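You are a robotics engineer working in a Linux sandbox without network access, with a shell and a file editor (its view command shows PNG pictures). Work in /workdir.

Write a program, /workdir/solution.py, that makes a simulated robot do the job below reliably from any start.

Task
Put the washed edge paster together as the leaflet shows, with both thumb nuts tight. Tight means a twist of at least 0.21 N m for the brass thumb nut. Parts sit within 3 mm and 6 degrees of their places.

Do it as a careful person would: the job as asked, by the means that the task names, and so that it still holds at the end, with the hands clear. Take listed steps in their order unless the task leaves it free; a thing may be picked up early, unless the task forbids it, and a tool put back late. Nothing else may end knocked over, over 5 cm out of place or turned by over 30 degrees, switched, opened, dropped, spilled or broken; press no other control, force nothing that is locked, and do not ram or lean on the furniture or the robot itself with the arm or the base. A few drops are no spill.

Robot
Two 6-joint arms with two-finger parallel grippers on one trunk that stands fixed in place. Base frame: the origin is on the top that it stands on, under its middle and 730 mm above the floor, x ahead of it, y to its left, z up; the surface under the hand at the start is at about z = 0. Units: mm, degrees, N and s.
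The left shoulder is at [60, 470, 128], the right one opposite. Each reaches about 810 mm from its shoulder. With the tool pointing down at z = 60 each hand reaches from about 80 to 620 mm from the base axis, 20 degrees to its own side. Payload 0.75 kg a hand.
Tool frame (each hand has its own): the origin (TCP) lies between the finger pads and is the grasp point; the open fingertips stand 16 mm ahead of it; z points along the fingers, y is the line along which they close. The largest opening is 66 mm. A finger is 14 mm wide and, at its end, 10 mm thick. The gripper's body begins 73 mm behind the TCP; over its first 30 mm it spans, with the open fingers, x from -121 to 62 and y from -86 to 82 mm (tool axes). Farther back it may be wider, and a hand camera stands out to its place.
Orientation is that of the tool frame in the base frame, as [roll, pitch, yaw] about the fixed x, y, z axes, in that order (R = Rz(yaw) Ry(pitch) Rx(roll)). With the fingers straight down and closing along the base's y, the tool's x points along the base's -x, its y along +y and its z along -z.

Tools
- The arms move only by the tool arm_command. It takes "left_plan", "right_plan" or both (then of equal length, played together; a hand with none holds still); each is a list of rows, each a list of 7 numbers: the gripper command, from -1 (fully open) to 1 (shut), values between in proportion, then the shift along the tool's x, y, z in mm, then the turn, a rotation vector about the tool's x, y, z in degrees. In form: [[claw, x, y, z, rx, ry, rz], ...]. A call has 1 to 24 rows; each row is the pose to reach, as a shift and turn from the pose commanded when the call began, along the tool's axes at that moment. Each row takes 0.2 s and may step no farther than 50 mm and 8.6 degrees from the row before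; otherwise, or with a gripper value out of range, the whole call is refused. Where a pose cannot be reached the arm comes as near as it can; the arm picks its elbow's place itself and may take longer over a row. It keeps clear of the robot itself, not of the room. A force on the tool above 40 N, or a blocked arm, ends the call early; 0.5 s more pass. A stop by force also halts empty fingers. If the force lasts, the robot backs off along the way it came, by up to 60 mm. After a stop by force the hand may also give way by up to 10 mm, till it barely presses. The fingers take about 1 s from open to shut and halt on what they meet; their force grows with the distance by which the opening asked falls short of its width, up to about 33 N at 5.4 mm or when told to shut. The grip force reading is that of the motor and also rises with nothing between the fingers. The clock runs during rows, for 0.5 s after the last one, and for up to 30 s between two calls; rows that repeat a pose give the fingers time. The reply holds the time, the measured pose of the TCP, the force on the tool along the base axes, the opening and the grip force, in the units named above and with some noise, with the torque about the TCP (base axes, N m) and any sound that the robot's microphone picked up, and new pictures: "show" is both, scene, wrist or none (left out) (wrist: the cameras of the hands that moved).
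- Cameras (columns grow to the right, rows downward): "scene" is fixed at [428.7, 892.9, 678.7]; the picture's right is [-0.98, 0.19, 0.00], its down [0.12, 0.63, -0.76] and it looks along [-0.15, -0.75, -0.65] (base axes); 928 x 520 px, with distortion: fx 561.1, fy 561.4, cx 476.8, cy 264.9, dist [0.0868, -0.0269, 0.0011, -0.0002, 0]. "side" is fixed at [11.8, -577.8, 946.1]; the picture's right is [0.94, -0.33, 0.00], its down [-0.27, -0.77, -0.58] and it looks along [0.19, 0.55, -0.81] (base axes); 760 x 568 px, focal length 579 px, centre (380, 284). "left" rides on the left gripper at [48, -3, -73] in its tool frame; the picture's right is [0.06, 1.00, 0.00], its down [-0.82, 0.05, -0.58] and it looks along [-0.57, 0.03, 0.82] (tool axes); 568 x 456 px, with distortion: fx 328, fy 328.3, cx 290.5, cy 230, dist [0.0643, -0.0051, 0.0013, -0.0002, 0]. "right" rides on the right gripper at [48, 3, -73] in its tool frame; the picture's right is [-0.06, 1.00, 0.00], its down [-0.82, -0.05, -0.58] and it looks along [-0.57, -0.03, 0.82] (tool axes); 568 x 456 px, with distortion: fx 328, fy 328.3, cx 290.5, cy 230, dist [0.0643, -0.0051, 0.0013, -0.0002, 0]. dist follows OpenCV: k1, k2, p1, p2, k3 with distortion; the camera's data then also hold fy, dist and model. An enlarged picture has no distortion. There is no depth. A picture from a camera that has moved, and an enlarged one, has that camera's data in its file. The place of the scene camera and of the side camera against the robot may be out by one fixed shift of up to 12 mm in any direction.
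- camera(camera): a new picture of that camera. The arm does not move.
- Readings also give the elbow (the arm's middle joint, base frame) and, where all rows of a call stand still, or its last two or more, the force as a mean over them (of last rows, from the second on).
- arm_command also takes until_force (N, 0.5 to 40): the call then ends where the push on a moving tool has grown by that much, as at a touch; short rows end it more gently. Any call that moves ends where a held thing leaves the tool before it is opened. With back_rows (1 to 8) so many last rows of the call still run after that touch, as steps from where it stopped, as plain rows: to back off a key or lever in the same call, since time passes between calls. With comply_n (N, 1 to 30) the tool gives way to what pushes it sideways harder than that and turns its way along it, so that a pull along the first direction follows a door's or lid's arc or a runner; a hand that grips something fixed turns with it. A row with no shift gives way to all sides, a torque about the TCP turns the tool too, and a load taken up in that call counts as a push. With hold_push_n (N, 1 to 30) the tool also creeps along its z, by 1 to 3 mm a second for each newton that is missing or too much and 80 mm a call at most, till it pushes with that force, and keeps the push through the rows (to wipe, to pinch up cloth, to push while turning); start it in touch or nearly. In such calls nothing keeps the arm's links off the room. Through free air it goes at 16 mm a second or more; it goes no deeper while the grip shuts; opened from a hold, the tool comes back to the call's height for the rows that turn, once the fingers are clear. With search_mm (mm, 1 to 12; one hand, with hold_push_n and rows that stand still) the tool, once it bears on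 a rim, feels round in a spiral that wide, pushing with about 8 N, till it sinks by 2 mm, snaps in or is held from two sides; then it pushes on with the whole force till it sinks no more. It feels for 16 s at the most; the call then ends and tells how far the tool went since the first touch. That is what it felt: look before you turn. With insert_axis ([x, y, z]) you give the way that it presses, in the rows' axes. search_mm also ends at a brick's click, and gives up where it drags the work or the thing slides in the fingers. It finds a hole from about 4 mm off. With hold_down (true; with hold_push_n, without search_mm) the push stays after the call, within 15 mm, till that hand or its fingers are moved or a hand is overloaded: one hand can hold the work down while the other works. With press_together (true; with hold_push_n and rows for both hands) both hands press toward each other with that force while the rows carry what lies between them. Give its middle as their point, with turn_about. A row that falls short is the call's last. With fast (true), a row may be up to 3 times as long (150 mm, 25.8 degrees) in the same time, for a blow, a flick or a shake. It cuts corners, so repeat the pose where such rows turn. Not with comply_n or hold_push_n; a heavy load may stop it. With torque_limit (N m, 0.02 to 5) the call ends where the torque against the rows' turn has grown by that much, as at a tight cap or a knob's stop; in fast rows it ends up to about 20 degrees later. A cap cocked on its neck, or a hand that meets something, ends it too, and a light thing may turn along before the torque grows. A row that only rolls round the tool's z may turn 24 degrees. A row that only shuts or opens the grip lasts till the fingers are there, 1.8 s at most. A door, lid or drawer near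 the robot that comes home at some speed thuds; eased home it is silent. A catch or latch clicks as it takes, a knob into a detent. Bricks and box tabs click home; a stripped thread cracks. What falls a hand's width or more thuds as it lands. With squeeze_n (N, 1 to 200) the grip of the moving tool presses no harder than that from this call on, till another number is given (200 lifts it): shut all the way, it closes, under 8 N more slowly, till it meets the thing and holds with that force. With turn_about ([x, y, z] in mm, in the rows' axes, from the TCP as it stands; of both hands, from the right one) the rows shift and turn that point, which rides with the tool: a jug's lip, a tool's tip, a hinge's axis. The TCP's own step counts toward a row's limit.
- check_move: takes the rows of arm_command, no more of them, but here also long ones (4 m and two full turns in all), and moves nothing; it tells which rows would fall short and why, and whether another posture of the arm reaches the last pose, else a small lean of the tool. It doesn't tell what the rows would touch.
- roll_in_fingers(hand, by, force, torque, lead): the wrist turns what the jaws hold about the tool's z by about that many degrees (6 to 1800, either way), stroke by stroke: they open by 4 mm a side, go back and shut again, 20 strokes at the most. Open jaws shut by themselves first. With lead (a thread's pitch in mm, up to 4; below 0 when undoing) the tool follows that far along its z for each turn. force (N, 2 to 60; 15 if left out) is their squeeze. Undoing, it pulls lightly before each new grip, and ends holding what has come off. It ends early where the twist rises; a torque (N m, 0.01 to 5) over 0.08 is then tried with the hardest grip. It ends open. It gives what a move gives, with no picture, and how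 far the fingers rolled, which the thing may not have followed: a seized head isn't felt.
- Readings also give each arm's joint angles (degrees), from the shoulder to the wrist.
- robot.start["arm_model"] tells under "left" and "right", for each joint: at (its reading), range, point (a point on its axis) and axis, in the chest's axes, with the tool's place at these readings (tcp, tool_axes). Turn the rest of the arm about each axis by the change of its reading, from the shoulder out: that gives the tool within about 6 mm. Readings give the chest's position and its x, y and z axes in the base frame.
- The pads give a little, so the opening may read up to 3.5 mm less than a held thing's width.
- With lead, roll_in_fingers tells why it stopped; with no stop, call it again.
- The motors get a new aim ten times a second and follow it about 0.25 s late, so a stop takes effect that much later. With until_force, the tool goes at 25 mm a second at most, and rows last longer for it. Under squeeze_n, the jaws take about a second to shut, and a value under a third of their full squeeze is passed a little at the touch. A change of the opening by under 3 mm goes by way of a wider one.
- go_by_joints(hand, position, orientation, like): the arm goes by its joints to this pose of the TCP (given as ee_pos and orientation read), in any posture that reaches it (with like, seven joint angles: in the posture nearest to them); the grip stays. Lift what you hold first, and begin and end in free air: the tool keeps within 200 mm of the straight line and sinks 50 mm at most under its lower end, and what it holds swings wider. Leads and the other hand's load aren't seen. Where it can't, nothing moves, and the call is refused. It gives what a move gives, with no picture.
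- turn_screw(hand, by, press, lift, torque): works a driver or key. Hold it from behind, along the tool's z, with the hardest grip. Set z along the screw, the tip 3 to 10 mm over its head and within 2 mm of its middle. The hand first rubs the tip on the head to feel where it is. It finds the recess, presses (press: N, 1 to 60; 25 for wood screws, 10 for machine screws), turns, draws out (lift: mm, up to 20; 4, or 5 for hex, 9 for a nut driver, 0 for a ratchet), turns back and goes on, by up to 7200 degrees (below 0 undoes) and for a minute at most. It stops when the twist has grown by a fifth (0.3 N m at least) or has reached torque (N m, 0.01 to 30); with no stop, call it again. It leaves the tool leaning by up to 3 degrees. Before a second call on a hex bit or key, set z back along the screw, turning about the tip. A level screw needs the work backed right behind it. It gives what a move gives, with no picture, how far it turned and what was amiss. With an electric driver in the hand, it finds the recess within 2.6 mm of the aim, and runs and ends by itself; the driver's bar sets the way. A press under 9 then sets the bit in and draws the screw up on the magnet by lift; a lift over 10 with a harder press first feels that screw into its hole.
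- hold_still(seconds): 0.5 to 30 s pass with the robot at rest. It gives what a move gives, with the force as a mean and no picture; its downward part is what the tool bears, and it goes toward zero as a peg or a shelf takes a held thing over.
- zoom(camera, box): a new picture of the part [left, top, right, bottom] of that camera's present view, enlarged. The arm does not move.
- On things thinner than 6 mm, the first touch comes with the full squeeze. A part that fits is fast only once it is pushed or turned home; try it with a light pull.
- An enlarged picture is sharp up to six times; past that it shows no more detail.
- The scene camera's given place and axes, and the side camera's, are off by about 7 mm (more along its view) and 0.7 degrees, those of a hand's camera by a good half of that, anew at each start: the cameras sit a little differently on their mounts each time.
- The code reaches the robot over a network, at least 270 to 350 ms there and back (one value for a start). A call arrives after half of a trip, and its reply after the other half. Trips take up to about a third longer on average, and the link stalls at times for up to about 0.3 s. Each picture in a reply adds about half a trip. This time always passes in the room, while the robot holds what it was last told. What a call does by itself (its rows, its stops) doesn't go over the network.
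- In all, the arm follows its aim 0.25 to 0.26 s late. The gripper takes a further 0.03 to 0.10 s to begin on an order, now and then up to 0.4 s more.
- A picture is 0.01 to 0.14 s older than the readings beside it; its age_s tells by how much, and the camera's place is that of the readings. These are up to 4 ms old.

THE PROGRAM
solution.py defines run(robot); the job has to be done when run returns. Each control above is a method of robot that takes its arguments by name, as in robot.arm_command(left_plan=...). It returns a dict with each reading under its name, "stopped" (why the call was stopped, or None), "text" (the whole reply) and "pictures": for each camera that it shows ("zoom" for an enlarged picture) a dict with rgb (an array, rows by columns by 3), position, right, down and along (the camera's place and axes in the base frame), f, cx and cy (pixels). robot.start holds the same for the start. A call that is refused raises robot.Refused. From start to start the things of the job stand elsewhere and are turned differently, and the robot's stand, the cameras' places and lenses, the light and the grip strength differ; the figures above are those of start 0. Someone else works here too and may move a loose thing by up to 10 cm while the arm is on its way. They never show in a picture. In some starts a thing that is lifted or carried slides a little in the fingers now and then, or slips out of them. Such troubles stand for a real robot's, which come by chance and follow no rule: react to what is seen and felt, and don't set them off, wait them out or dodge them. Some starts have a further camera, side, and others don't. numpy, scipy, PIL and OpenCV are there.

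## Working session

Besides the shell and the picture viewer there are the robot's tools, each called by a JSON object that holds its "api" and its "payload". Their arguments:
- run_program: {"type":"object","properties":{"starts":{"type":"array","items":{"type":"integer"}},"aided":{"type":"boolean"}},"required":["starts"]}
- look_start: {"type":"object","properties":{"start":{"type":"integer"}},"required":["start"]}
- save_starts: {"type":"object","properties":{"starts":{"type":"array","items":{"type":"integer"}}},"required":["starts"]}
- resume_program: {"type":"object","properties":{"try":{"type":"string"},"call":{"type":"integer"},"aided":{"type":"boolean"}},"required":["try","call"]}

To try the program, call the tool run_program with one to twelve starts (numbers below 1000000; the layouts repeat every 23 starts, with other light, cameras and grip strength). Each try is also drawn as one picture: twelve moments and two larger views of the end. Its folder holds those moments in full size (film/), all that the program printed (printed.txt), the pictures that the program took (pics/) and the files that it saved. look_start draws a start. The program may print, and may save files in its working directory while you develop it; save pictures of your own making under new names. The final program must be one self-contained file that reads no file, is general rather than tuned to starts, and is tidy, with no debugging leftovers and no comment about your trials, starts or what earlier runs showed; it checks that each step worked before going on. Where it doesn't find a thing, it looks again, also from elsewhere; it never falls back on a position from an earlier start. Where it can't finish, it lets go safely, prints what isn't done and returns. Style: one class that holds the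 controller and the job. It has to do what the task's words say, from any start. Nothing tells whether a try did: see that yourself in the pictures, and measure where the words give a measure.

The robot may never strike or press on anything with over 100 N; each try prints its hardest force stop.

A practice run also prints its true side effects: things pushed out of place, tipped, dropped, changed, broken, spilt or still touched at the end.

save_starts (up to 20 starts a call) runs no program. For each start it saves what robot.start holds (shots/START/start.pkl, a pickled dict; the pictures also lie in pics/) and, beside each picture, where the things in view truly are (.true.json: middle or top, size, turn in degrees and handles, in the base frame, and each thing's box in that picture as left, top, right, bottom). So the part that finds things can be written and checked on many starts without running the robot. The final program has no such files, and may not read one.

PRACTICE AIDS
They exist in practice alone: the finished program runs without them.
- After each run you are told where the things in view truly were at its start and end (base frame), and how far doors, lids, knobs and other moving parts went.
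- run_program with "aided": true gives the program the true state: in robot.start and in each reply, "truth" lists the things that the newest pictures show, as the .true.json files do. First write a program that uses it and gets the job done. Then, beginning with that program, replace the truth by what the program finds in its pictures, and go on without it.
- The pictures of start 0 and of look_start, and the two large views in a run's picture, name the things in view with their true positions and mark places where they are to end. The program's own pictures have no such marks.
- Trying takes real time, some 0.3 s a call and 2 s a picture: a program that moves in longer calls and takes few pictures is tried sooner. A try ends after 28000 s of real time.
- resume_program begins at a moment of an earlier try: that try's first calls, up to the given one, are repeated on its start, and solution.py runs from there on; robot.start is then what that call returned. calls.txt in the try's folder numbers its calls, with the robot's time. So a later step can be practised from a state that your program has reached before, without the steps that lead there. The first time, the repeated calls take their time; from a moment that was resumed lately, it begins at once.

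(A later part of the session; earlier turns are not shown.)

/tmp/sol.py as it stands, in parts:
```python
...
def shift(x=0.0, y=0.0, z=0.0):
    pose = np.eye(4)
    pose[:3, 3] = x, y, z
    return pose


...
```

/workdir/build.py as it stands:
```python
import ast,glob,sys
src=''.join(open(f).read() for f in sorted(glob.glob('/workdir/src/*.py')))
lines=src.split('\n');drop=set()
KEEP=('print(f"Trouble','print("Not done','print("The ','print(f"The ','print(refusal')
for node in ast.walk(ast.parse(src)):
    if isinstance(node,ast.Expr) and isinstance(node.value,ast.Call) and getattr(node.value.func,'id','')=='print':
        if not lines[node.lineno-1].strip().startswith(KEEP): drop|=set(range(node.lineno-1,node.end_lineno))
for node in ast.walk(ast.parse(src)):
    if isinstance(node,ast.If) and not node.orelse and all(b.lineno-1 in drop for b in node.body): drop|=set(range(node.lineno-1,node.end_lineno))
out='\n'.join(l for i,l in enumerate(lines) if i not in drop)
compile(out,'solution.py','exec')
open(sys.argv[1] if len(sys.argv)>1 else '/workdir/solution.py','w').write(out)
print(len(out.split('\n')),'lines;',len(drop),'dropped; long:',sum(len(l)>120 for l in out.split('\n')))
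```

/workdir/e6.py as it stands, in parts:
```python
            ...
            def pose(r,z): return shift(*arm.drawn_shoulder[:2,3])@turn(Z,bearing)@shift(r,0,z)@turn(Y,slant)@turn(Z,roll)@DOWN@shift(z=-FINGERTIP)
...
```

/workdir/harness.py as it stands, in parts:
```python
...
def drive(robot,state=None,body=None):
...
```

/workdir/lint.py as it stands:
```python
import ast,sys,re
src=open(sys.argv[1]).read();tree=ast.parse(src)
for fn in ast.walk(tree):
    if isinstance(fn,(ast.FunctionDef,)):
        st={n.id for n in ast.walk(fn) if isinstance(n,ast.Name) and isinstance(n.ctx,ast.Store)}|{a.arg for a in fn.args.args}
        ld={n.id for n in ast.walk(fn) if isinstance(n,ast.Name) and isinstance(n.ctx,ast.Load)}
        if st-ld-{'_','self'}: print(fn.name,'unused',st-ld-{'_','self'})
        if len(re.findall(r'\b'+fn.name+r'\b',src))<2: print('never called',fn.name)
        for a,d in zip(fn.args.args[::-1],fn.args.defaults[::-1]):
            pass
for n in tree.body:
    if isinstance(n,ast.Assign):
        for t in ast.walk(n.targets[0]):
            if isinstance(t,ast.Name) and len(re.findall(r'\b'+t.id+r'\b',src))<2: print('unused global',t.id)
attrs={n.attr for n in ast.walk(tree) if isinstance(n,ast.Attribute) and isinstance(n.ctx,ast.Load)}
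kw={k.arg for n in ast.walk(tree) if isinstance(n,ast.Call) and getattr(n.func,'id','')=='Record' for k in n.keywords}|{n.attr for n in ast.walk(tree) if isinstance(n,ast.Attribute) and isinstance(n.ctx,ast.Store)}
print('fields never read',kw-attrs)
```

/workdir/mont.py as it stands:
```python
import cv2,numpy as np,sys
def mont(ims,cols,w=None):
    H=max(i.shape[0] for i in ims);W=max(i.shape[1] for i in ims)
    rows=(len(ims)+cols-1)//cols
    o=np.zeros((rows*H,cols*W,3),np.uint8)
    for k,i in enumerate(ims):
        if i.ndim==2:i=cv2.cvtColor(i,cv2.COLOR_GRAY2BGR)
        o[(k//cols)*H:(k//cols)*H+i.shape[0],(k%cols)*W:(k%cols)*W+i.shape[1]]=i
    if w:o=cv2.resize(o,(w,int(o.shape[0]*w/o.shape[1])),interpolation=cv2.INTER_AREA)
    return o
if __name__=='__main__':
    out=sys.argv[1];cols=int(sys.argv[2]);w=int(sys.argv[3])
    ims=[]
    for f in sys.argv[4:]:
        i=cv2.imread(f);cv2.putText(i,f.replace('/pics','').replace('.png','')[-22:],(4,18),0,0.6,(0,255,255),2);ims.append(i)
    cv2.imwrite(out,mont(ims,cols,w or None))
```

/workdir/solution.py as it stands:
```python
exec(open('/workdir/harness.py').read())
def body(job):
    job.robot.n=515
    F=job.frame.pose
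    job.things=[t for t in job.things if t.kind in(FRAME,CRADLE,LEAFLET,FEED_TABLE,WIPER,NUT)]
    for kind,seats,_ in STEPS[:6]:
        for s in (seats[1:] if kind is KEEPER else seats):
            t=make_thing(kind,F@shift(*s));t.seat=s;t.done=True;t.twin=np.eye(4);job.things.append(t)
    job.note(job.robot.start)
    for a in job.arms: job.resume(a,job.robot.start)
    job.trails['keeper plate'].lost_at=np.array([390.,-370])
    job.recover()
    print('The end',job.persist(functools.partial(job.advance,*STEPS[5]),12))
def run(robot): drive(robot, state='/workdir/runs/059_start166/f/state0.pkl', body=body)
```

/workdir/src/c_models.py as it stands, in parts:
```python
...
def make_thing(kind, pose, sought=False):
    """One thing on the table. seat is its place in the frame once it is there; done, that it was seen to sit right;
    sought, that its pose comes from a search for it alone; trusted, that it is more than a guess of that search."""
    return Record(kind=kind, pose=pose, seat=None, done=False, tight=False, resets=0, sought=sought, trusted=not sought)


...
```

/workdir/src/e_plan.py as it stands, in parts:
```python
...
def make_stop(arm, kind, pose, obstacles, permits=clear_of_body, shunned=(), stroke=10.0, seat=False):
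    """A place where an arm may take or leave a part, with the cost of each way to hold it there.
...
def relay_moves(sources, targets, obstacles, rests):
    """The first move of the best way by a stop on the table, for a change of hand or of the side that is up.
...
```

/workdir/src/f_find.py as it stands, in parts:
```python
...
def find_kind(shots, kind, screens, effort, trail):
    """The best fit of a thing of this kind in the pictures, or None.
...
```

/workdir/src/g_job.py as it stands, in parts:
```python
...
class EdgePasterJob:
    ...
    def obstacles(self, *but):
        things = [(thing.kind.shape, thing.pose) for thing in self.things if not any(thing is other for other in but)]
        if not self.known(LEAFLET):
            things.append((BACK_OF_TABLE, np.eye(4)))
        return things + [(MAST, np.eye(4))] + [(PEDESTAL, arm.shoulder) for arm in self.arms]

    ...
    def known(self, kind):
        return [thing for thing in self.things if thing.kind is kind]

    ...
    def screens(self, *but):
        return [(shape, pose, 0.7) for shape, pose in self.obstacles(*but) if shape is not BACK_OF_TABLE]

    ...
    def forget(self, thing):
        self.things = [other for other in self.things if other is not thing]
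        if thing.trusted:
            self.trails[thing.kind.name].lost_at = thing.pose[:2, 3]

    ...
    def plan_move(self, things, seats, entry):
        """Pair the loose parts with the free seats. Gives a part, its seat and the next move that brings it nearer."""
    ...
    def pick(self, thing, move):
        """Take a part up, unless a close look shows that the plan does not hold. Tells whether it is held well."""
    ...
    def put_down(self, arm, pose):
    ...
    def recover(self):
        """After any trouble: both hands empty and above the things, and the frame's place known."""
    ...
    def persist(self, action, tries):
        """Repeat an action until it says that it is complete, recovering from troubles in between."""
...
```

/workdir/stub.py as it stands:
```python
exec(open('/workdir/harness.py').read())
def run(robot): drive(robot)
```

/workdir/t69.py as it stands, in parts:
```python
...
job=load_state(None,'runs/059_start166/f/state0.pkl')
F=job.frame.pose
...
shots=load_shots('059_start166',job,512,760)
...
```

```bash
cd /workdir; export OMP_NUM_THREADS=1; cat > t73.py <<'EOF'
exec(open('/workdir/t69.py').read().split("print([(s.n")[0])
job.permits=clear_of_body
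for t in job.things:
    if t.kind is KEEPER: t.pose=F@shift(78,8,93);t.seat=(78,8,93)
f=find_kind(shots[:3],KEEPER,job.screens(),2,Record(lost_at=np.array([390,-370]),in_vain=[]))
th=make_thing(KEEPER,f.pose,True);job.things.append(th)
for i in range(3):
    t0=time.time();_,seat,m=job.plan_move([th],[(-78,8,93)],119)
    print(time.time()-t0,m and (m.leave[:3,3].round(),m.leave[2,:3].round(1),(m.take@KEEPER.grasps[m.grasp])[2,2].round(2),(m.leave@KEEPER.grasps[m.grasp])[2,2].round(2)))
    if not m or m.into_frame: break
    th.pose=m.leave
EOF
python3 t73.py; grep -l "case" runs/038*/solution.py | head -1 | xargs cat
```

```text
  keeper plate: 0.68@[ 535. -330.   12.] 0.35@[ 545. -330.   -1.] 0.34@[ 536. -328.   14.]
keeper plate: right hand, cost 14.1, to the table
5.445441246032715 (array([ 283., -305.,   11.]), array([1., 0., 0.]), np.float64(-0.94), np.float64(-0.94))
keeper plate: right hand, cost 17.4, to the table
4.76990270614624 (array([185., 147.,  36.]), array([ 0., -1., -0.]), np.float64(-0.77), np.float64(-0.64))
keeper plate: left hand, cost 9.4, to the frame
8.9071946144104 (array([322.,  12.,  93.]), array([0., 0., 1.]), np.float64(-0.5), np.float64(-0.87))
exec(open('/workdir/harness.py').read())
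QUIET[0]=True
PLANS=[(0,[TROUGH,BRASS_BEARING,BLUE_BEARING]),(2,[STEEL_ROLLER,BLUE_BEARING]),(1,[BRASS_BEARING,BLUE_BEARING,KEEPER]),(4,[RUBBER_ROLLER,NUT,WIPER]),
       (5,[KEEPER,NUT,WIPER]),(5,[KEEPER,FEED_TABLE]),(6,[NUT,WIPER,NUT]),(3,[BLUE_BEARING,RUBBER_ROLLER,FEED_TABLE])]
def body(job):
    for k in range(99):
        try: os.close(os.open(f'/workdir/lock/e4_{k}',os.O_CREAT|os.O_EXCL));break
        except FileExistsError: pass
    stage,kinds=PLANS[k%8];rng=np.random.default_rng(k)
    job.survey()
    for step in STEPS[:stage]: job.persist(functools.partial(job.advance,*step),12)
    for kind in kinds:
        _,seats,entry=[s for s in STEPS if s[0] is kind][0]
        things=[t for t in job.known(kind) if not t.seat]
        if not things: continue
        th,seat,move=job.plan_move(things,seats,entry)
        if move is None or not job.pick(th,move): continue
        arm=move.arm;job.rise(arm)
        at=carry(job.frame.pose,np.array([rng.uniform(-65,65),rng.uniform(-60,60),0]))
        tool=shift(*(at-tool_at(arm,arm.reading)[:3,3])*(1,1,0))@tool_at(arm,arm.reading)
        job.travel(arm,lean_into_reach(arm,tool))
        job.set_jaws(arm,66);job.drop_load(arm);job.robot.hold_still(seconds=1)
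        first=job.robot.n+1;job.circle_frame(arm)
        save_state(job,'dropped');print('The case',repr(kind.name),first,job.robot.n)
def run(robot): drive(robot,body=body)
```

```bash
cd /workdir; cat > solution.py <<'EOF'
exec(open('/workdir/harness.py').read())
def body(job):
    job.persist(job.survey,2)
    for step in STEPS[:5]: job.persist(functools.partial(job.advance,*step),16)
    th=job.known(KEEPER)[0]
    try:
        for rest in (KEEPER.rests[2],KEEPER.rests[1]):
            obs=job.obstacles(th)
            m=relay_moves([make_stop(a,KEEPER,th.pose,obs,job.permits) for a in job.arms],[],obs,[rest])
            if m and job.pick(th,m): job.put_down(m.arm,m.leave)
    except job.troubles as e: print('The toppling failed',e)
    job.recover();job.forget(th);print('The keeper lies',th.pose[:3,3].round(),th.pose[2,:3].round(1))
    print('The end',[job.persist(functools.partial(job.advance,*step),24) for step in STEPS[5:6]])
def run(robot): drive(robot,body=body)
EOF
```

```text
(no output)
```

{"api": "run_program", "payload": {"starts": [189,169,170], "aided": true}}

```text
start 189: the program ran to its end; ended at 871 s after 483 calls; force stops 0; side effects: none; picture: runs/062_start189/film.png
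truly, at the start (base frame, mm): edge paster frame middle [311.0, -67.0, 59.0], turned -90.0 degrees; white paste trough middle [152.0, 167.0, 13.0], turned 21.0 degrees; brass bearing middle [297.0, 89.0, 12.0], turned -34.0 degrees; blue bearing middle [101.0, 340.0, 17.0], turned 12.0 degrees; keeper plate middle [218.0, -281.0, 6.0], turned -168.0 degrees; brass bearing middle [329.0, 153.0, 12.0], turned 119.0 degrees; blue bearing middle [448.0, -34.0, 17.0], turned 169.0 degrees; keeper plate middle [492.0, -416.0, 6.0], turned -128.0 degrees; steel paste roller middle [335.0, -399.0, 34.0], turned -99.0 degrees; grey rubber roller middle [526.0, -498.0, 15.0], turned -149.0 degrees; red paste wiper middle [111.0, -142.0, 38.0], turned 170.0 degrees; yellow feed table middle [520.0, 247.0, 39.0], turned 99.0 degrees; brass thumb nut middle [328.0, -248.0, 9.0], turned -122.0 degrees; brass thumb nut middle [205.0, -427.0, 9.0], turned -139.0 degrees; roller cradle middle [371.0, -394.0, 18.0], turned -99.0 degrees; leaflet middle [596.0, -82.0, 133.0], turned -88.0 degrees
truly, at the end (base frame, mm): edge paster frame middle [311.0, -67.0, 59.0], turned -90.0 degrees; white paste trough middle [319.0, -66.0, 27.0], turned -90.0 degrees; brass bearing middle [319.0, -145.0, 46.0], turned -90.0 degrees; blue bearing middle [319.0, 12.0, 75.0], turned -90.0 degrees; keeper plate middle [319.0, 11.0, 99.0], turned 90.0 degrees; brass bearing middle [319.0, 12.0, 46.0], turned 90.0 degrees; blue bearing middle [319.0, -146.0, 75.0], turned -90.0 degrees; keeper plate middle [319.0, -146.0, 99.0], turned 90.0 degrees; steel paste roller middle [319.0, -78.0, 52.0], turned -90.0 degrees; grey rubber roller middle [319.0, -68.0, 86.0], turned -90.0 degrees; red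 paste wiper middle [111.0, -142.0, 38.0], turned 170.0 degrees; yellow feed table middle [520.0, 247.0, 39.0], turned 99.0 degrees; brass thumb nut middle [328.0, -248.0, 9.0], turned -122.0 degrees; brass thumb nut middle [205.0, -427.0, 9.0], turned -139.0 degrees; roller cradle middle [370.0, -394.0, 18.0], turned -99.0 degrees; leaflet middle [596.0, -82.0, 133.0], turned -88.0 degrees
The keeper lies [ 254. -305.   11.] [1. 0. 0.]
The end [True] 
real 812 cpu 147 calls 483

start 169: the program ran to its end; ended at 667 s after 331 calls; force stops 0; side effects: none; picture: runs/062_start169/film.png
truly, at the start (base frame, mm): edge paster frame middle [312.0, -100.0, 59.0], turned -90.0 degrees; white paste trough middle [302.0, 123.0, 13.0], turned -31.0 degrees; brass bearing middle [275.0, 255.0, 12.0], turned -107.0 degrees; blue bearing middle [532.0, 204.0, 17.0], turned 25.0 degrees; keeper plate middle [452.0, -45.0, 6.0], turned -49.0 degrees; brass bearing middle [395.0, 67.0, 12.0], turned -46.0 degrees; blue bearing middle [148.0, 55.0, 17.0], turned -172.0 degrees; keeper plate middle [466.0, -186.0, 6.0], turned -110.0 degrees; steel paste roller middle [131.0, -199.0, 21.0], turned 71.0 degrees; grey rubber roller middle [412.0, -244.0, 15.0], turned -180.0 degrees; red paste wiper middle [129.0, 339.0, 16.0], turned 180.0 degrees; yellow feed table middle [420.0, 293.0, 39.0], turned 113.0 degrees; brass thumb nut middle [256.0, -414.0, 9.0], turned -157.0 degrees; brass thumb nut middle [387.0, -592.0, 9.0], turned -22.0 degrees; roller cradle middle [395.0, -370.0, 18.0], turned -90.0 degrees; leaflet middle [624.0, -100.0, 133.0], turned -90.0 degrees
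truly, at the end (base frame, mm): edge paster frame middle [312.0, -100.0, 59.0], turned -90.0 degrees; white paste trough middle [321.0, -101.0, 27.0], turned 90.0 degrees; brass bearing middle [320.0, -22.0, 46.0], turned 90.0 degrees; blue bearing middle [320.0, -22.0, 75.0], turned 90.0 degrees; keeper plate middle [320.0, -22.0, 99.0], turned -90.0 degrees; brass bearing middle [320.0, -178.0, 46.0], turned 90.0 degrees; blue bearing middle [320.0, -179.0, 75.0], turned -90.0 degrees; keeper plate middle [320.0, -178.0, 99.0], turned 90.0 degrees; steel paste roller middle [320.0, -110.0, 52.0], turned -90.0 degrees; grey rubber roller middle [321.0, -101.0, 86.0], turned -90.0 degrees; red paste wiper middle [129.0, 339.0, 16.0], turned 180.0 degrees; yellow feed table middle [420.0, 293.0, 39.0], turned 113.0 degrees; brass thumb nut middle [256.0, -414.0, 9.0], turned -157.0 degrees; brass thumb nut middle [387.0, -592.0, 9.0], turned -22.0 degrees; letter a block middle [323.0, 486.0, 14.0], turned -90.0 degrees; letter h block middle [323.0, 548.0, 14.0], turned -82.0 degrees
The keeper lies [448. -49.  -0.] [ 0. -0.  1.]
The end [True] 
real 648 cpu 139 calls 331

start 170: the program ran to its end; ended at 967 s after 538 calls; force stops 0; side effects: none; picture: runs/062_start170/film.png
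truly, at the start (base frame, mm): edge paster frame middle [322.0, -98.0, 59.0], turned -86.0 degrees; white paste trough middle [157.0, 186.0, 13.0], turned -17.0 degrees; brass bearing middle [75.0, 297.0, 12.0], turned -130.0 degrees; blue bearing middle [274.0, 63.0, 17.0], turned -168.0 degrees; keeper plate middle [173.0, -195.0, 6.0], turned 78.0 degrees; brass bearing middle [470.0, 12.0, 12.0], turned -132.0 degrees; blue bearing middle [456.0, 298.0, 17.0], turned -90.0 degrees; keeper plate middle [176.0, -280.0, 6.0], turned -1.0 degrees; steel paste roller middle [358.0, -410.0, 34.0], turned -71.0 degrees; grey rubber roller middle [471.0, -160.0, 15.0], turned -108.0 degrees; red paste wiper middle [165.0, 95.0, 38.0], turned -162.0 degrees; yellow feed table middle [379.0, 99.0, 39.0], turned -13.0 degrees; brass thumb nut middle [256.0, -555.0, 9.0], turned 66.0 degrees; brass thumb nut middle [222.0, -387.0, 9.0], turned -49.0 degrees; letter a block middle [323.0, 486.0, 14.0], turned -90.0 degrees; letter h block middle [323.0, 548.0, 14.0], turned -82.0 degrees
truly, at the end (base frame, mm): edge paster frame middle [322.0, -98.0, 59.0], turned -86.0 degrees; white paste trough middle [330.0, -98.0, 27.0], turned -86.0 degrees; brass bearing middle [324.0, -20.0, 46.0], turned 94.0 degrees; blue bearing middle [335.0, -176.0, 75.0], turned 94.0 degrees; keeper plate middle [323.0, -21.0, 99.0], turned 94.0 degrees; brass bearing middle [336.0, -176.0, 46.0], turned 94.0 degrees; blue bearing middle [324.0, -20.0, 75.0], turned 94.0 degrees; keeper plate middle [336.0, -175.0, 99.0], turned -86.0 degrees; steel paste roller middle [331.0, -109.0, 52.0], turned -86.0 degrees; grey rubber roller middle [330.0, -99.0, 86.0], turned -86.0 degrees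; red paste wiper middle [165.0, 95.0, 38.0], turned -162.0 degrees; yellow feed table middle [379.0, 99.0, 39.0], turned -13.0 degrees; brass thumb nut middle [256.0, -555.0, 9.0], turned 66.0 degrees; brass thumb nut middle [222.0, -387.0, 9.0], turned -49.0 degrees; letter a block middle [323.0, 486.0, 14.0], turned -90.0 degrees; letter h block middle [323.0, 548.0, 14.0], turned -82.0 degrees
The keeper lies [ 156. -125.   11.] [ 1.  0. -0.]
The end [True] 
real 872 cpu 162 calls 538
```

```bash
cd /workdir; for s in 189 170; do sed 's/\[[0-9]*\]//g' runs/062_start$s/log.txt | sed -n '/The keeper lies/,$p' | grep -v "^    \|frame:\|room\|vantage" | cut -c1-150; done
```

```text
The keeper lies [ 254. -305.   11.] [1. 0. 0.]
== call 364 t=688.0 keeper plate
  keeper plate: 0.74@[ 246. -295.   12.] 0.33@[ 249. -301.    1.] 0.29@[ 158. -460.   11.]
keeper plate: right hand, cost 0.9, to the frame
  keeper plate: 0.97 of 395 [-0.6  0.2 -1.7 -0.3 -0.   0.4]
  at the part [-0.4 -0.6 -0.   0.  -0.2 -0.4]
  closed to 20.7 on 22
  held keeper plate: 0.75 of 332 [-0.3  0.1  0.3  0.  -1.3  0.4] 20.7
  held keeper plate: 0.91 of 332 [-0.  -0.1 -0.1  0.   0.1  0. ] 20.7
  held keeper plate: 0.92 of 332 [ 0.  -0.  -0.1  0.   0.1 -0.1] 20.7
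== call 396 t=747.5 keeper plate
  seated keeper plate: 0.93 of 356 [ 0.9  0.2 -0.1 -0.4  0.2 -0.6]
== call 399 t=750.6 keeper plate
keeper plate: right hand, cost 17.3, to the table
  keeper plate: 0.91 of 240 [ 0.1 -0.1  0.1 -0.3  0.   0. ]
  cradle: 0.86 of 74 [ 0.5  0.   0.1  0.2 -0.1 -0.4]
  at the part [ 0.2 -0.6 -0.2  0.   0.  -0. ]
  closed to 11.2 on 12
  held keeper plate: 0.83 of 187 [-0.6  0.1 -1.2 -0.1  1.6  0.1] 11.2
  held keeper plate: 0.94 of 187 [-0.2  0.   0.2  0.   0.  -0.1] 11.2
== call 421 t=797.6 keeper plate
keeper plate: left hand, cost 9.4, to the frame
  keeper plate: 0.92 of 153 [ 1.5  0.5 -0.3 -0.2 -0.5 -0.1]
  at the part [-1.2 -0.3 -1.  -0.2  0.2  0. ]
  closed to 20.9 on 22
  held keeper plate: 0.91 of 207 [ 0.7  0.2 -0.4 -0.2  0.1  0.4] 20.9
  held keeper plate: 0.86 of 206 [ 0.8 -0.2 -0.9 -0.1 -1.4  0.1] 20.9
  held keeper plate: 0.91 of 209 [ 0.3  0.  -0.5  0.  -0.7 -0. ] 20.9
== call 480 t=866.5 keeper plate
  seated keeper plate: 0.96 of 338 [ 0.1  0.4 -0.3 -0.3  0.2 -0.1]
== call 483 t=870.4 keeper plate
The end [True]
The keeper lies [ 156. -125.   11.] [ 1.  0. -0.]
== call 428 t=778.5 keeper plate
  keeper plate: 0.77@[ 163. -115.   11.] 0.40@[ 163. -115.    0.] 0.37@[ 161. -120.    0.]
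keeper plate: right hand, cost 1.1, to the frame
  keeper plate: 0.91 of 395 [-0.4  0.5  0.8 -0.2 -0.  -0.1]
  at the part [ 0.1  0.3  0.  -0.1  0.1 -0. ]
  closed to 21.2 on 22
  held keeper plate: 0.84 of 333 [-1.1 -0.2  0.4 -0.   0.9 -0.2] 21.2
  held keeper plate: 0.79 of 333 [-0.1  0.   0.3 -0.1 -0.3  0. ] 21.2
  held keeper plate: 0.91 of 332 [ 0.5  0.   0.  -0.  -0.9  0.1] 21.2
== call 460 t=835.3 keeper plate
  seated keeper plate: 0.92 of 342 [ 0.1  0.  -0.8  1.2 -0.2  0.1]
== call 463 t=838.5 keeper plate
keeper plate: right hand, cost 17.5, to the table
  keeper plate: 0.92 of 269 [ 0.1 -0.3  0.3 -0.5  0.1 -0.2]
  at the part [ 0.2  0.5 -0.4 -0.   0.1  0.1]
  closed to 11.2 on 12
  held keeper plate: 0.93 of 145 [ 0.1 -0.1  0.4  0.  -0.1  0.2] 11.2
  held keeper plate: 0.87 of 146 [-0.3 -0.   0.7  0.2 -0.4 -0.2] 11.2
== call 498 t=892.9 keeper plate
keeper plate: right hand, cost 9.4, to the frame
  keeper plate: 0.88 of 202 [-0.   0.4  0.9 -0.3 -0.2 -0.1]
  at the part [-0.3 -0.  -0.3  0.1 -0.  -0.2]
  closed to 21.0 on 22
  held keeper plate: 0.86 of 258 [ 1.  -0.2  0.1 -0.2 -0.3  0.3] 21.0
  held keeper plate: 0.93 of 257 [ 0.3  0.2 -0.2  0.1 -0.8 -0.1] 21.0
  held keeper plate: 0.93 of 257 [ 0.  -0.  -0.  -0.  -0.1 -0. ] 21.0
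== call 535 t=963.0 keeper plate
  seated keeper plate: 0.97 of 338 [-0.7  0.7  0.1 -0.8 -0.2  0.1]
== call 538 t=966.3 keeper plate
The end [True]
```

```bash
cd /workdir; python3 build.py /tmp/sol.py; python3 lint.py /tmp/sol.py; cp -r src old/c13; cp stub.py solution.py
```

```text
2534 lines; 26 dropped; long: 1
never called __init__
fields never read {None}
```

{"api": "run_program", "payload": {"starts": [171,172,173,174,175,176,177,178,179,180], "aided": true}}

```text
start 171: the program ran to its end; ended at 1881 s after 629 calls; force stops 7, the hardest at 48 N; side effects: none; picture: runs/063_start171/film.png
truly, at the start (base frame, mm): edge paster frame middle [267.0, -78.0, 59.0], turned -85.0 degrees; white paste trough middle [271.0, 288.0, 13.0], turned 31.0 degrees; brass bearing middle [537.0, 248.0, 12.0], turned -97.0 degrees; blue bearing middle [135.0, -59.0, 17.0], turned -14.0 degrees; keeper plate middle [87.0, -6.0, 6.0], turned -8.0 degrees; brass bearing middle [62.0, 286.0, 12.0], turned 102.0 degrees; blue bearing middle [125.0, 177.0, 17.0], turned -142.0 degrees; keeper plate middle [179.0, -286.0, 6.0], turned -78.0 degrees; steel paste roller middle [343.0, -318.0, 34.0], turned -97.0 degrees; grey rubber roller middle [447.0, -189.0, 20.0], turned 90.0 degrees; red paste wiper middle [236.0, 105.0, 38.0], turned 100.0 degrees; yellow feed table middle [393.0, 146.0, 39.0], turned -104.0 degrees; brass thumb nut middle [94.0, -222.0, 9.0], turned 174.0 degrees; brass thumb nut middle [259.0, -255.0, 9.0], turned -147.0 degrees; roller cradle middle [379.0, -312.0, 18.0], turned -97.0 degrees; letter a block middle [273.0, 536.0, 14.0], turned -90.0 degrees
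truly, at the end (base frame, mm): edge paster frame middle [267.0, -78.0, 59.0], turned -85.0 degrees; white paste trough middle [275.0, -77.0, 27.0], turned 95.0 degrees; brass bearing middle [613.0, 223.0, 12.0], turned -99.0 degrees; blue bearing middle [135.0, -59.0, 17.0], turned -14.0 degrees; keeper plate middle [87.0, -6.0, 6.0], turned -8.0 degrees; brass bearing middle [268.0, 1.0, 46.0], turned -85.0 degrees; blue bearing middle [125.0, 177.0, 17.0], turned -142.0 degrees; keeper plate middle [179.0, -286.0, 6.0], turned -78.0 degrees; steel paste roller middle [343.0, -318.0, 34.0], turned -97.0 degrees; grey rubber roller middle [447.0, -189.0, 20.0], turned 90.0 degrees; red paste wiper middle [236.0, 105.0, 38.0], turned 100.0 degrees; yellow feed table middle [393.0, 146.0, 39.0], turned -104.0 degrees; brass thumb nut middle [94.0, -222.0, 9.0], turned 174.0 degrees; brass thumb nut middle [259.0, -255.0, 9.0], turned -147.0 degrees; letter a block middle [273.0, 536.0, 14.0], turned -90.0 degrees; letter h block middle [273.0, 598.0, 14.0], turned -82.0 degrees
Trouble: the left hand was held up: stopped in row 9 (left hand): the held thing left the tool; the commanded pose is now the measured one.
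Trouble: the brass bearing is not where it was.
Trouble: the left hand was held up: stopped in row 11 (left hand): the force on the tool passed its limit at 44 N (the readings are from after the sto
Trouble: the left hand was held up: stopped in row 6 (left hand): the force on the tool passed its limit at 46 N (the readings are from after the stop
Trouble: the left hand was held up: stopped in row 6 (left hand): the force on the tool passed its limit at 48 N (the readings are from after the stop
Trouble: the brass bearing is not where it was.
Trouble: the left hand was held up: stopped in row 13 (left hand): the force on the tool passed its limit at 44 N (the readings are from after the sto
Trouble: the left hand was held up: stopped in row 19 (left hand): the force on the tool passed its limit at 40 N (the readings are from after the sto
Not done: brass bearing, steel roller, blue bearing, rubber roller, keeper plate, thumb nut, feed table, wiper 
real 1953 cpu 705 calls 629

start 172: the program ran to its end; ended at 1349 s after 809 calls; force stops 0; side effects: none; picture: runs/063_start172/film.png
truly, at the start (base frame, mm): edge paster frame middle [354.0, -1.0, 59.0], turned -6.0 degrees; white paste trough middle [223.0, 166.0, 13.0], turned -49.0 degrees; brass bearing middle [542.0, 319.0, 12.0], turned 68.0 degrees; blue bearing middle [200.0, 415.0, 17.0], turned -31.0 degrees; keeper plate middle [268.0, -178.0, 6.0], turned -68.0 degrees; brass bearing middle [336.0, 283.0, 12.0], turned -161.0 degrees; blue bearing middle [399.0, 318.0, 17.0], turned -1.0 degrees; keeper plate middle [128.0, 59.0, 6.0], turned -94.0 degrees; steel paste roller middle [363.0, -247.0, 34.0], turned -90.0 degrees; grey rubber roller middle [134.0, -238.0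, 15.0], turned 135.0 degrees; red paste wiper middle [206.0, 293.0, 38.0], turned -3.0 degrees; yellow feed table middle [458.0, 197.0, 39.0], turned -97.0 degrees; brass thumb nut middle [76.0, -296.0, 9.0], turned -14.0 degrees; brass thumb nut middle [492.0, -316.0, 9.0], turned -3.0 degrees; roller cradle middle [398.0, -237.0, 18.0], turned -90.0 degrees; leaflet middle [619.0, 2.0, 133.0], turned -91.0 degrees
truly, at the end (base frame, mm): edge paster frame middle [354.0, -1.0, 59.0], turned -6.0 degrees; white paste trough middle [355.0, 7.0, 27.0], turned 174.0 degrees; brass bearing middle [433.0, -1.0, 46.0], turned -6.0 degrees; blue bearing middle [433.0, -1.0, 75.0], turned -6.0 degrees; keeper plate middle [431.0, -1.0, 99.0], turned 174.0 degrees; brass bearing middle [277.0, 14.0, 46.0], turned 174.0 degrees; blue bearing middle [277.0, 14.0, 75.0], turned -6.0 degrees; keeper plate middle [277.0, 15.0, 99.0], turned 174.0 degrees; steel paste roller middle [366.0, 6.0, 52.0], turned -6.0 degrees; grey rubber roller middle [354.0, 7.0, 86.0], turned 174.0 degrees; red paste wiper middle [358.0, 43.0, 52.0], turned -6.0 degrees; yellow feed table middle [349.0, -42.0, 53.0], turned -6.0 degrees; brass thumb nut middle [279.0, 37.0, 113.0], turned 112.0 degrees; brass thumb nut middle [434.0, 22.0, 113.0], turned -117.0 degrees; letter a block middle [323.0, 636.0, 14.0], turned -90.0 degrees; letter e block middle [255.0, 636.0, 14.0], turned -96.0 degrees
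Trouble: the brass bearing is not where it was.
The edge paster is put together, and both thumb nuts are tight. 
real 1349 cpu 147 calls 809

start 173: the program ran to its end; ended at 1312 s after 710 calls; force stops 0; side effects: none; picture: runs/063_start173/film.png
truly, at the start (base frame, mm): edge paster frame middle [196.0, -177.0, 59.0], turned 2.0 degrees; white paste trough middle [289.0, -23.0, 13.0], turned 64.0 degrees; brass bearing middle [70.0, 45.0, 12.0], turned 105.0 degrees; blue bearing middle [64.0, 274.0, 17.0], turned 7.0 degrees; keeper plate middle [477.0, 19.0, 6.0], turned 164.0 degrees; brass bearing middle [212.0, 176.0, 12.0], turned 0.0 degrees; blue bearing middle [317.0, 193.0, 17.0], turned -82.0 degrees; keeper plate middle [187.0, 79.0, 6.0], turned 44.0 degrees; steel paste roller middle [373.0, -230.0, 34.0], turned -93.0 degrees; grey rubber roller middle [133.0, -332.0, 15.0], turned -158.0 degrees; red paste wiper middle [427.0, 102.0, 38.0], turned 18.0 degrees; yellow feed table middle [646.0, 327.0, 39.0], turned -83.0 degrees; brass thumb nut middle [234.0, -368.0, 9.0], turned 71.0 degrees; brass thumb nut middle [389.0, -14.0, 9.0], turned 23.0 degrees; letter a block middle [323.0, 586.0, 14.0], turned -90.0 degrees; letter e block middle [255.0, 586.0, 14.0], turned -96.0 degrees
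truly, at the end (base frame, mm): edge paster frame middle [195.0, -177.0, 59.0], turned 2.0 degrees; white paste trough middle [195.0, -168.0, 27.0], turned -177.0 degrees; brass bearing middle [117.0, -172.0, 46.0], turned -178.0 degrees; blue bearing middle [274.0, -166.0, 75.0], turned -178.0 degrees; keeper plate middle [273.0, -165.0, 99.0], turned -177.0 degrees; brass bearing middle [273.0, -165.0, 46.0], turned 2.0 degrees; blue bearing middle [117.0, -172.0, 75.0], turned 2.0 degrees; keeper plate middle [116.0, -173.0, 99.0], turned -178.0 degrees; steel paste roller middle [205.0, -168.0, 52.0], turned 2.0 degrees; grey rubber roller middle [195.0, -169.0, 86.0], turned -178.0 degrees; red paste wiper middle [194.0, -132.0, 52.0], turned 3.0 degrees; yellow feed table middle [197.0, -219.0, 53.0], turned 2.0 degrees; brass thumb nut middle [116.0, -149.0, 113.0], turned 68.0 degrees; brass thumb nut middle [272.0, -142.0, 113.0], turned -178.0 degrees; letter a block middle [323.0, 586.0, 14.0], turned -90.0 degrees; letter e block middle [255.0, 586.0, 14.0], turned -96.0 degrees
The edge paster is put together, and both thumb nuts are tight. 
real 1317 cpu 146 calls 710

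start 174: the program ran to its end; ended at 1353 s after 680 calls; force stops 0; side effects: none; picture: runs/063_start174/film.png
truly, at the start (base frame, mm): edge paster frame middle [323.0, -22.0, 59.0], turned -102.0 degrees; white paste trough middle [48.0, 142.0, 13.0], turned 63.0 degrees; brass bearing middle [402.0, 271.0, 12.0], turned -3.0 degrees; blue bearing middle [190.0, 262.0, 17.0], turned 46.0 degrees; keeper plate middle [184.0, -197.0, 6.0], turned 25.0 degrees; brass bearing middle [553.0, 341.0, 12.0], turned 111.0 degrees; blue bearing middle [335.0, 460.0, 17.0], turned 178.0 degrees; keeper plate middle [156.0, -65.0, 6.0], turned 162.0 degrees; steel paste roller middle [435.0, -286.0, 26.0], turned -14.0 degrees; grey rubber roller middle [258.0, -421.0, 15.0], turned 79.0 degrees; red paste wiper middle [326.0, 188.0, 38.0], turned -135.0 degrees; yellow feed table middle [325.0, 341.0, 39.0], turned 89.0 degrees; brass thumb nut middle [81.0, -130.0, 9.0], turned -101.0 degrees; brass thumb nut middle [197.0, -345.0, 9.0], turned -123.0 degrees; roller cradle middle [399.0, -264.0, 18.0], turned -92.0 degrees; leaflet middle [605.0, 66.0, 133.0], turned -90.0 degrees
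truly, at the end (base frame, mm): edge paster frame middle [323.0, -22.0, 59.0], turned -102.0 degrees; white paste trough middle [331.0, -23.0, 27.0], turned -102.0 degrees; brass bearing middle [347.0, 52.0, 46.0], turned 78.0 degrees; blue bearing middle [347.0, 52.0, 75.0], turned -102.0 degrees; keeper plate middle [315.0, -101.0, 99.0], turned 78.0 degrees; brass bearing middle [314.0, -101.0, 46.0], turned -102.0 degrees; blue bearing middle [314.0, -101.0, 75.0], turned -102.0 degrees; keeper plate middle [347.0, 52.0, 99.0], turned 78.0 degrees; steel paste roller middle [328.0, -35.0, 52.0], turned -102.0 degrees; grey rubber roller middle [330.0, -24.0, 86.0], turned 78.0 degrees; red paste wiper middle [367.0, -32.0, 52.0], turned -102.0 degrees; yellow feed table middle [282.0, -13.0, 53.0], turned -102.0 degrees; brass thumb nut middle [370.0, 47.0, 113.0], turned -100.0 degrees; brass thumb nut middle [337.0, -105.0, 113.0], turned -81.0 degrees; letter a block middle [323.0, 586.0, 14.0], turned -90.0 degrees; letter e block middle [255.0, 586.0, 14.0], turned -96.0 degrees
Trouble: the trough is not where it was.
The edge paster is put together, and both thumb nuts are tight. 
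real 1393 cpu 181 calls 680

start 175: the program ran to its end; ended at 1410 s after 786 calls; force stops 0; side effects: none; picture: runs/063_start175/film.png
truly, at the start (base frame, mm): edge paster frame middle [400.0, -23.0, 59.0], turned 103.0 degrees; white paste trough middle [232.0, 171.0, 13.0], turned -117.0 degrees; brass bearing middle [446.0, 214.0, 12.0], turned 132.0 degrees; blue bearing middle [319.0, 424.0, 17.0], turned 5.0 degrees; keeper plate middle [241.0, -92.0, 6.0], turned -91.0 degrees; brass bearing middle [73.0, 185.0, 12.0], turned 58.0 degrees; blue bearing middle [127.0, 20.0, 17.0], turned -71.0 degrees; keeper plate middle [276.0, -316.0, 6.0], turned -12.0 degrees; steel paste roller middle [399.0, -267.0, 34.0], turned -101.0 degrees; grey rubber roller middle [247.0, -291.0, 15.0], turned 71.0 degrees; red paste wiper middle [122.0, -47.0, 38.0], turned 164.0 degrees; yellow feed table middle [408.0, 347.0, 39.0], turned -24.0 degrees; brass thumb nut middle [236.0, -147.0, 9.0], turned -133.0 degrees; brass thumb nut middle [222.0, -465.0, 9.0], turned 140.0 degrees; roller cradle middle [435.0, -264.0, 18.0], turned -101.0 degrees; leaflet middle [624.0, -50.0, 133.0], turned -90.0 degrees
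truly, at the end (base frame, mm): edge paster frame middle [400.0, -23.0, 59.0], turned 103.0 degrees; white paste trough middle [392.0, -25.0, 27.0], turned 103.0 degrees; brass bearing middle [374.0, 51.0, 46.0], turned 103.0 degrees; blue bearing middle [374.0, 51.0, 75.0], turned 103.0 degrees; keeper plate middle [375.0, 51.0, 99.0], turned -77.0 degrees; brass bearing middle [409.0, -102.0, 46.0], turned 103.0 degrees; blue bearing middle [410.0, -102.0, 75.0], turned -77.0 degrees; keeper plate middle [409.0, -102.0, 99.0], turned -77.0 degrees; steel paste roller middle [389.0, -14.0, 52.0], turned 103.0 degrees; grey rubber roller middle [392.0, -26.0, 86.0], turned 103.0 degrees; red paste wiper middle [356.0, -33.0, 52.0], turned 103.0 degrees; yellow feed table middle [440.0, -14.0, 53.0], turned 103.0 degrees; brass thumb nut middle [387.0, -106.0, 113.0], turned 131.0 degrees; brass thumb nut middle [352.0, 46.0, 113.0], turned 16.0 degrees; letter a block middle [323.0, 536.0, 14.0], turned -90.0 degrees; letter e block middle [255.0, 536.0, 14.0], turned -96.0 degrees
Trouble: the steel roller has slid too far in the fingers.
The edge paster is put together, and both thumb nuts are tight. 
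real 1437 cpu 167 calls 786

start 176: the program ran to its end; ended at 1186 s after 625 calls; force stops 0; side effects: none; picture: runs/063_start176/film.png
truly, at the start (base frame, mm): edge paster frame middle [337.0, -14.0, 59.0], turned -111.0 degrees; white paste trough middle [294.0, 212.0, 13.0], turned -145.0 degrees; brass bearing middle [363.0, 302.0, 12.0], turned 53.0 degrees; blue bearing middle [183.0, 30.0, 17.0], turned 159.0 degrees; keeper plate middle [475.0, -352.0, 6.0], turned 137.0 degrees; brass bearing middle [426.0, 147.0, 12.0], turned -103.0 degrees; blue bearing middle [76.0, 268.0, 17.0], turned -107.0 degrees; keeper plate middle [201.0, -299.0, 6.0], turned 33.0 degrees; steel paste roller middle [316.0, -290.0, 34.0], turned -80.0 degrees; grey rubber roller middle [245.0, -264.0, 17.0], turned -111.0 degrees; red paste wiper middle [283.0, 407.0, 38.0], turned -84.0 degrees; yellow feed table middle [413.0, 414.0, 39.0], turned -90.0 degrees; brass thumb nut middle [275.0, -442.0, 9.0], turned -72.0 degrees; brass thumb nut middle [111.0, 22.0, 9.0], turned 104.0 degrees; roller cradle middle [349.0, -275.0, 18.0], turned -80.0 degrees; letter a block middle [323.0, 586.0, 14.0], turned -90.0 degrees
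truly, at the end (base frame, mm): edge paster frame middle [337.0, -14.0, 59.0], turned -111.0 degrees; white paste trough middle [344.0, -17.0, 27.0], turned 68.0 degrees; brass bearing middle [373.0, 56.0, 46.0], turned 69.0 degrees; blue bearing middle [316.0, -90.0, 75.0], turned -111.0 degrees; keeper plate middle [316.0, -90.0, 99.0], turned -111.0 degrees; brass bearing middle [316.0, -89.0, 46.0], turned -111.0 degrees; blue bearing middle [373.0, 57.0, 75.0], turned -111.0 degrees; keeper plate middle [372.0, 57.0, 99.0], turned -111.0 degrees; steel paste roller middle [341.0, -27.0, 52.0], turned -111.0 degrees; grey rubber roller middle [344.0, -18.0, 86.0], turned 69.0 degrees; red paste wiper middle [378.0, -31.0, 52.0], turned -111.0 degrees; yellow feed table middle [297.0, 2.0, 53.0], turned -112.0 degrees; brass thumb nut middle [337.0, -98.0, 113.0], turned -154.0 degrees; brass thumb nut middle [394.0, 47.0, 113.0], turned 136.0 degrees; letter a block middle [323.0, 586.0, 14.0], turned -90.0 degrees; letter e block middle [255.0, 586.0, 14.0], turned -96.0 degrees
The edge paster is put together, and both thumb nuts are tight. 
real 1281 cpu 147 calls 625

start 177: the program ran to its end; ended at 1282 s after 678 calls; force stops 0; side effects: none; picture: runs/063_start177/film.png
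truly, at the start (base frame, mm): edge paster frame middle [314.0, 30.0, 59.0], turned -89.0 degrees; white paste trough middle [419.0, 227.0, 13.0], turned 7.0 degrees; brass bearing middle [457.0, 319.0, 12.0], turned -19.0 degrees; blue bearing middle [430.0, 140.0, 17.0], turned 103.0 degrees; keeper plate middle [406.0, -143.0, 6.0], turned 46.0 degrees; brass bearing middle [376.0, 446.0, 12.0], turned -7.0 degrees; blue bearing middle [201.0, 408.0, 17.0], turned -108.0 degrees; keeper plate middle [204.0, -317.0, 6.0], turned -6.0 degrees; steel paste roller middle [299.0, -431.0, 21.0], turned 163.0 degrees; grey rubber roller middle [200.0, -213.0, 15.0], turned -154.0 degrees; red paste wiper middle [162.0, 292.0, 38.0], turned -131.0 degrees; yellow feed table middle [277.0, 283.0, 39.0], turned 131.0 degrees; brass thumb nut middle [162.0, -36.0, 9.0], turned 74.0 degrees; brass thumb nut middle [134.0, -311.0, 9.0], turned 62.0 degrees; roller cradle middle [395.0, -270.0, 18.0], turned -90.0 degrees; leaflet middle [617.0, 48.0, 133.0], turned -88.0 degrees
truly, at the end (base frame, mm): edge paster frame middle [313.0, 30.0, 59.0], turned -89.0 degrees; white paste trough middle [321.0, 31.0, 27.0], turned -89.0 degrees; brass bearing middle [320.0, 108.0, 46.0], turned -89.0 degrees; blue bearing middle [320.0, 109.0, 75.0], turned -89.0 degrees; keeper plate middle [323.0, -47.0, 99.0], turned -89.0 degrees; brass bearing middle [322.0, -48.0, 46.0], turned -89.0 degrees; blue bearing middle [323.0, -48.0, 75.0], turned 91.0 degrees; keeper plate middle [321.0, 109.0, 99.0], turned 91.0 degrees; steel paste roller middle [322.0, 21.0, 52.0], turned -89.0 degrees; grey rubber roller middle [321.0, 30.0, 86.0], turned 91.0 degrees; red paste wiper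 middle [358.0, 31.0, 52.0], turned -89.0 degrees; yellow feed table middle [271.0, 30.0, 53.0], turned -89.0 degrees; brass thumb nut middle [343.0, 109.0, 113.0], turned 103.0 degrees; brass thumb nut middle [346.0, -47.0, 113.0], turned 153.0 degrees; letter a block middle [323.0, 586.0, 14.0], turned -90.0 degrees; letter e block middle [255.0, 586.0, 14.0], turned -96.0 degrees
Trouble: the trough is not where it was.
Trouble: the wiper has left the fingers.
Trouble: the left hand was held up: stopped in row 1 (left hand): the held thing left the tool; the commanded pose is now the measured one.
The edge paster is put together, and both thumb nuts are tight. 
real 1312 cpu 157 calls 678

start 178: the program ran to its end; ended at 1194 s after 595 calls; force stops 0; side effects: none; picture: runs/063_start178/film.png
truly, at the start (base frame, mm): edge paster frame middle [186.0, -66.0, 59.0], turned -22.0 degrees; white paste trough middle [339.0, 301.0, 13.0], turned -3.0 degrees; brass bearing middle [332.0, 115.0, 12.0], turned 67.0 degrees; blue bearing middle [398.0, 18.0, 17.0], turned 166.0 degrees; keeper plate middle [49.0, -222.0, 6.0], turned 100.0 degrees; brass bearing middle [453.0, 45.0, 12.0], turned -8.0 degrees; blue bearing middle [83.0, 109.0, 17.0], turned -79.0 degrees; keeper plate middle [206.0, -235.0, 6.0], turned 177.0 degrees; steel paste roller middle [495.0, -394.0, 26.0], turned -20.0 degrees; grey rubber roller middle [224.0, -396.0, 15.0], turned 98.0 degrees; red paste wiper middle [284.0, 193.0, 38.0], turned -1.0 degrees; yellow feed table middle [60.0, 200.0, 39.0], turned 9.0 degrees; brass thumb nut middle [367.0, -148.0, 9.0], turned -176.0 degrees; brass thumb nut middle [320.0, -222.0, 9.0], turned -87.0 degrees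; letter a block middle [323.0, 486.0, 14.0], turned -90.0 degrees; roller cradle middle [395.0, -370.0, 18.0], turned -90.0 degrees
truly, at the end (base frame, mm): edge paster frame middle [186.0, -66.0, 59.0], turned -23.0 degrees; white paste trough middle [189.0, -58.0, 27.0], turned 157.0 degrees; brass bearing middle [116.0, -28.0, 46.0], turned -23.0 degrees; blue bearing middle [261.0, -88.0, 75.0], turned 157.0 degrees; keeper plate middle [117.0, -28.0, 99.0], turned 157.0 degrees; brass bearing middle [261.0, -88.0, 46.0], turned -23.0 degrees; blue bearing middle [116.0, -28.0, 75.0], turned 157.0 degrees; keeper plate middle [260.0, -89.0, 99.0], turned 158.0 degrees; steel paste roller middle [197.0, -61.0, 52.0], turned -23.0 degrees; grey rubber roller middle [190.0, -59.0, 86.0], turned -23.0 degrees; red paste wiper middle [203.0, -24.0, 52.0], turned -23.0 degrees; yellow feed table middle [169.0, -104.0, 53.0], turned -23.0 degrees; brass thumb nut middle [270.0, -67.0, 113.0], turned 162.0 degrees; brass thumb nut middle [126.0, -7.0, 113.0], turned -135.0 degrees; letter a block middle [323.0, 486.0, 14.0], turned -90.0 degrees; letter h block middle [323.0, 548.0, 14.0], turned -82.0 degrees
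The edge paster is put together, and both thumb nuts are tight. 
real 1287 cpu 145 calls 595

start 179: the program ran to its end; ended at 1219 s after 676 calls; force stops 0; side effects: none; picture: runs/063_start179/film.png
truly, at the start (base frame, mm): edge paster frame middle [312.0, -108.0, 59.0], turned 4.0 degrees; white paste trough middle [265.0, 62.0, 13.0], turned -44.0 degrees; brass bearing middle [288.0, 161.0, 12.0], turned -101.0 degrees; blue bearing middle [176.0, 356.0, 17.0], turned 9.0 degrees; keeper plate middle [57.0, -326.0, 6.0], turned -179.0 degrees; brass bearing middle [436.0, 165.0, 12.0], turned 180.0 degrees; blue bearing middle [92.0, 189.0, 17.0], turned -140.0 degrees; keeper plate middle [537.0, -362.0, 6.0], turned -76.0 degrees; steel paste roller middle [316.0, -343.0, 34.0], turned -103.0 degrees; grey rubber roller middle [238.0, -287.0, 15.0], turned 105.0 degrees; red paste wiper middle [442.0, 67.0, 38.0], turned -139.0 degrees; yellow feed table middle [426.0, 312.0, 39.0], turned 14.0 degrees; brass thumb nut middle [475.0, -126.0, 9.0], turned -163.0 degrees; brass thumb nut middle [139.0, -286.0, 9.0], turned -174.0 degrees; roller cradle middle [352.0, -341.0, 18.0], turned -103.0 degrees; leaflet middle [623.0, -71.0, 133.0], turned -90.0 degrees
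truly, at the end (base frame, mm): edge paster frame middle [312.0, -108.0, 59.0], turned 4.0 degrees; white paste trough middle [311.0, -100.0, 27.0], turned 4.0 degrees; brass bearing middle [233.0, -106.0, 46.0], turned 4.0 degrees; blue bearing middle [389.0, -95.0, 75.0], turned -176.0 degrees; keeper plate middle [389.0, -94.0, 99.0], turned 5.0 degrees; brass bearing middle [389.0, -94.0, 46.0], turned -176.0 degrees; blue bearing middle [233.0, -106.0, 75.0], turned 4.0 degrees; keeper plate middle [234.0, -106.0, 99.0], turned 4.0 degrees; steel paste roller middle [322.0, -99.0, 52.0], turned 4.0 degrees; grey rubber roller middle [310.0, -100.0, 86.0], turned -176.0 degrees; red paste wiper middle [308.0, -63.0, 52.0], turned 4.0 degrees; yellow feed table middle [315.0, -150.0, 53.0], turned 4.0 degrees; brass thumb nut middle [231.0, -83.0, 113.0], turned -114.0 degrees; brass thumb nut middle [387.0, -71.0, 113.0], turned -23.0 degrees; letter a block middle [323.0, 486.0, 14.0], turned -90.0 degrees; letter h block middle [323.0, 548.0, 14.0], turned -82.0 degrees
The edge paster is put together, and both thumb nuts are tight. 
real 1303 cpu 147 calls 676

start 180: the program ran to its end; ended at 1178 s after 613 calls; force stops 0; side effects: none; picture: runs/063_start180/film.png
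truly, at the start (base frame, mm): edge paster frame middle [293.0, -74.0, 59.0], turned -3.0 degrees; white paste trough middle [94.0, 114.0, 13.0], turned -32.0 degrees; brass bearing middle [393.0, 372.0, 12.0], turned -118.0 degrees; blue bearing middle [101.0, 202.0, 17.0], turned -93.0 degrees; keeper plate middle [108.0, -295.0, 6.0], turned -167.0 degrees; brass bearing middle [233.0, 135.0, 12.0], turned 100.0 degrees; blue bearing middle [117.0, 16.0, 17.0], turned -117.0 degrees; keeper plate middle [232.0, -572.0, 6.0], turned -178.0 degrees; steel paste roller middle [338.0, -411.0, 34.0], turned -99.0 degrees; grey rubber roller middle [459.0, -466.0, 15.0], turned 54.0 degrees; red paste wiper middle [303.0, -228.0, 38.0], turned -11.0 degrees; yellow feed table middle [326.0, 121.0, 39.0], turned 162.0 degrees; brass thumb nut middle [155.0, -218.0, 9.0], turned -103.0 degrees; brass thumb nut middle [220.0, -359.0, 9.0], turned -131.0 degrees; letter a block middle [273.0, 486.0, 14.0], turned -90.0 degrees; letter h block middle [273.0, 548.0, 14.0], turned -82.0 degrees
truly, at the end (base frame, mm): edge paster frame middle [293.0, -74.0, 59.0], turned -3.0 degrees; white paste trough middle [294.0, -66.0, 27.0], turned -3.0 degrees; brass bearing middle [372.0, -71.0, 46.0], turned -4.0 degrees; blue bearing middle [215.0, -62.0, 75.0], turned -3.0 degrees; keeper plate middle [371.0, -72.0, 99.0], turned -4.0 degrees; brass bearing middle [215.0, -62.0, 46.0], turned -3.0 degrees; blue bearing middle [372.0, -71.0, 75.0], turned -4.0 degrees; keeper plate middle [216.0, -62.0, 99.0], turned -3.0 degrees; steel paste roller middle [303.0, -67.0, 52.0], turned -3.0 degrees; grey rubber roller middle [293.0, -67.0, 86.0], turned 176.0 degrees;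 red paste wiper middle [297.0, -29.0, 52.0], turned -3.0 degrees; yellow feed table middle [290.0, -116.0, 53.0], turned -4.0 degrees; brass thumb nut middle [217.0, -39.0, 113.0], turned 97.0 degrees; brass thumb nut middle [373.0, -48.0, 113.0], turned 71.0 degrees; letter a block middle [273.0, 486.0, 14.0], turned -90.0 degrees; roller cradle middle [375.0, -406.0, 18.0], turned -99.0 degrees
The edge paster is put together, and both thumb nuts are tight. 
real 1249 cpu 139 calls 613
```

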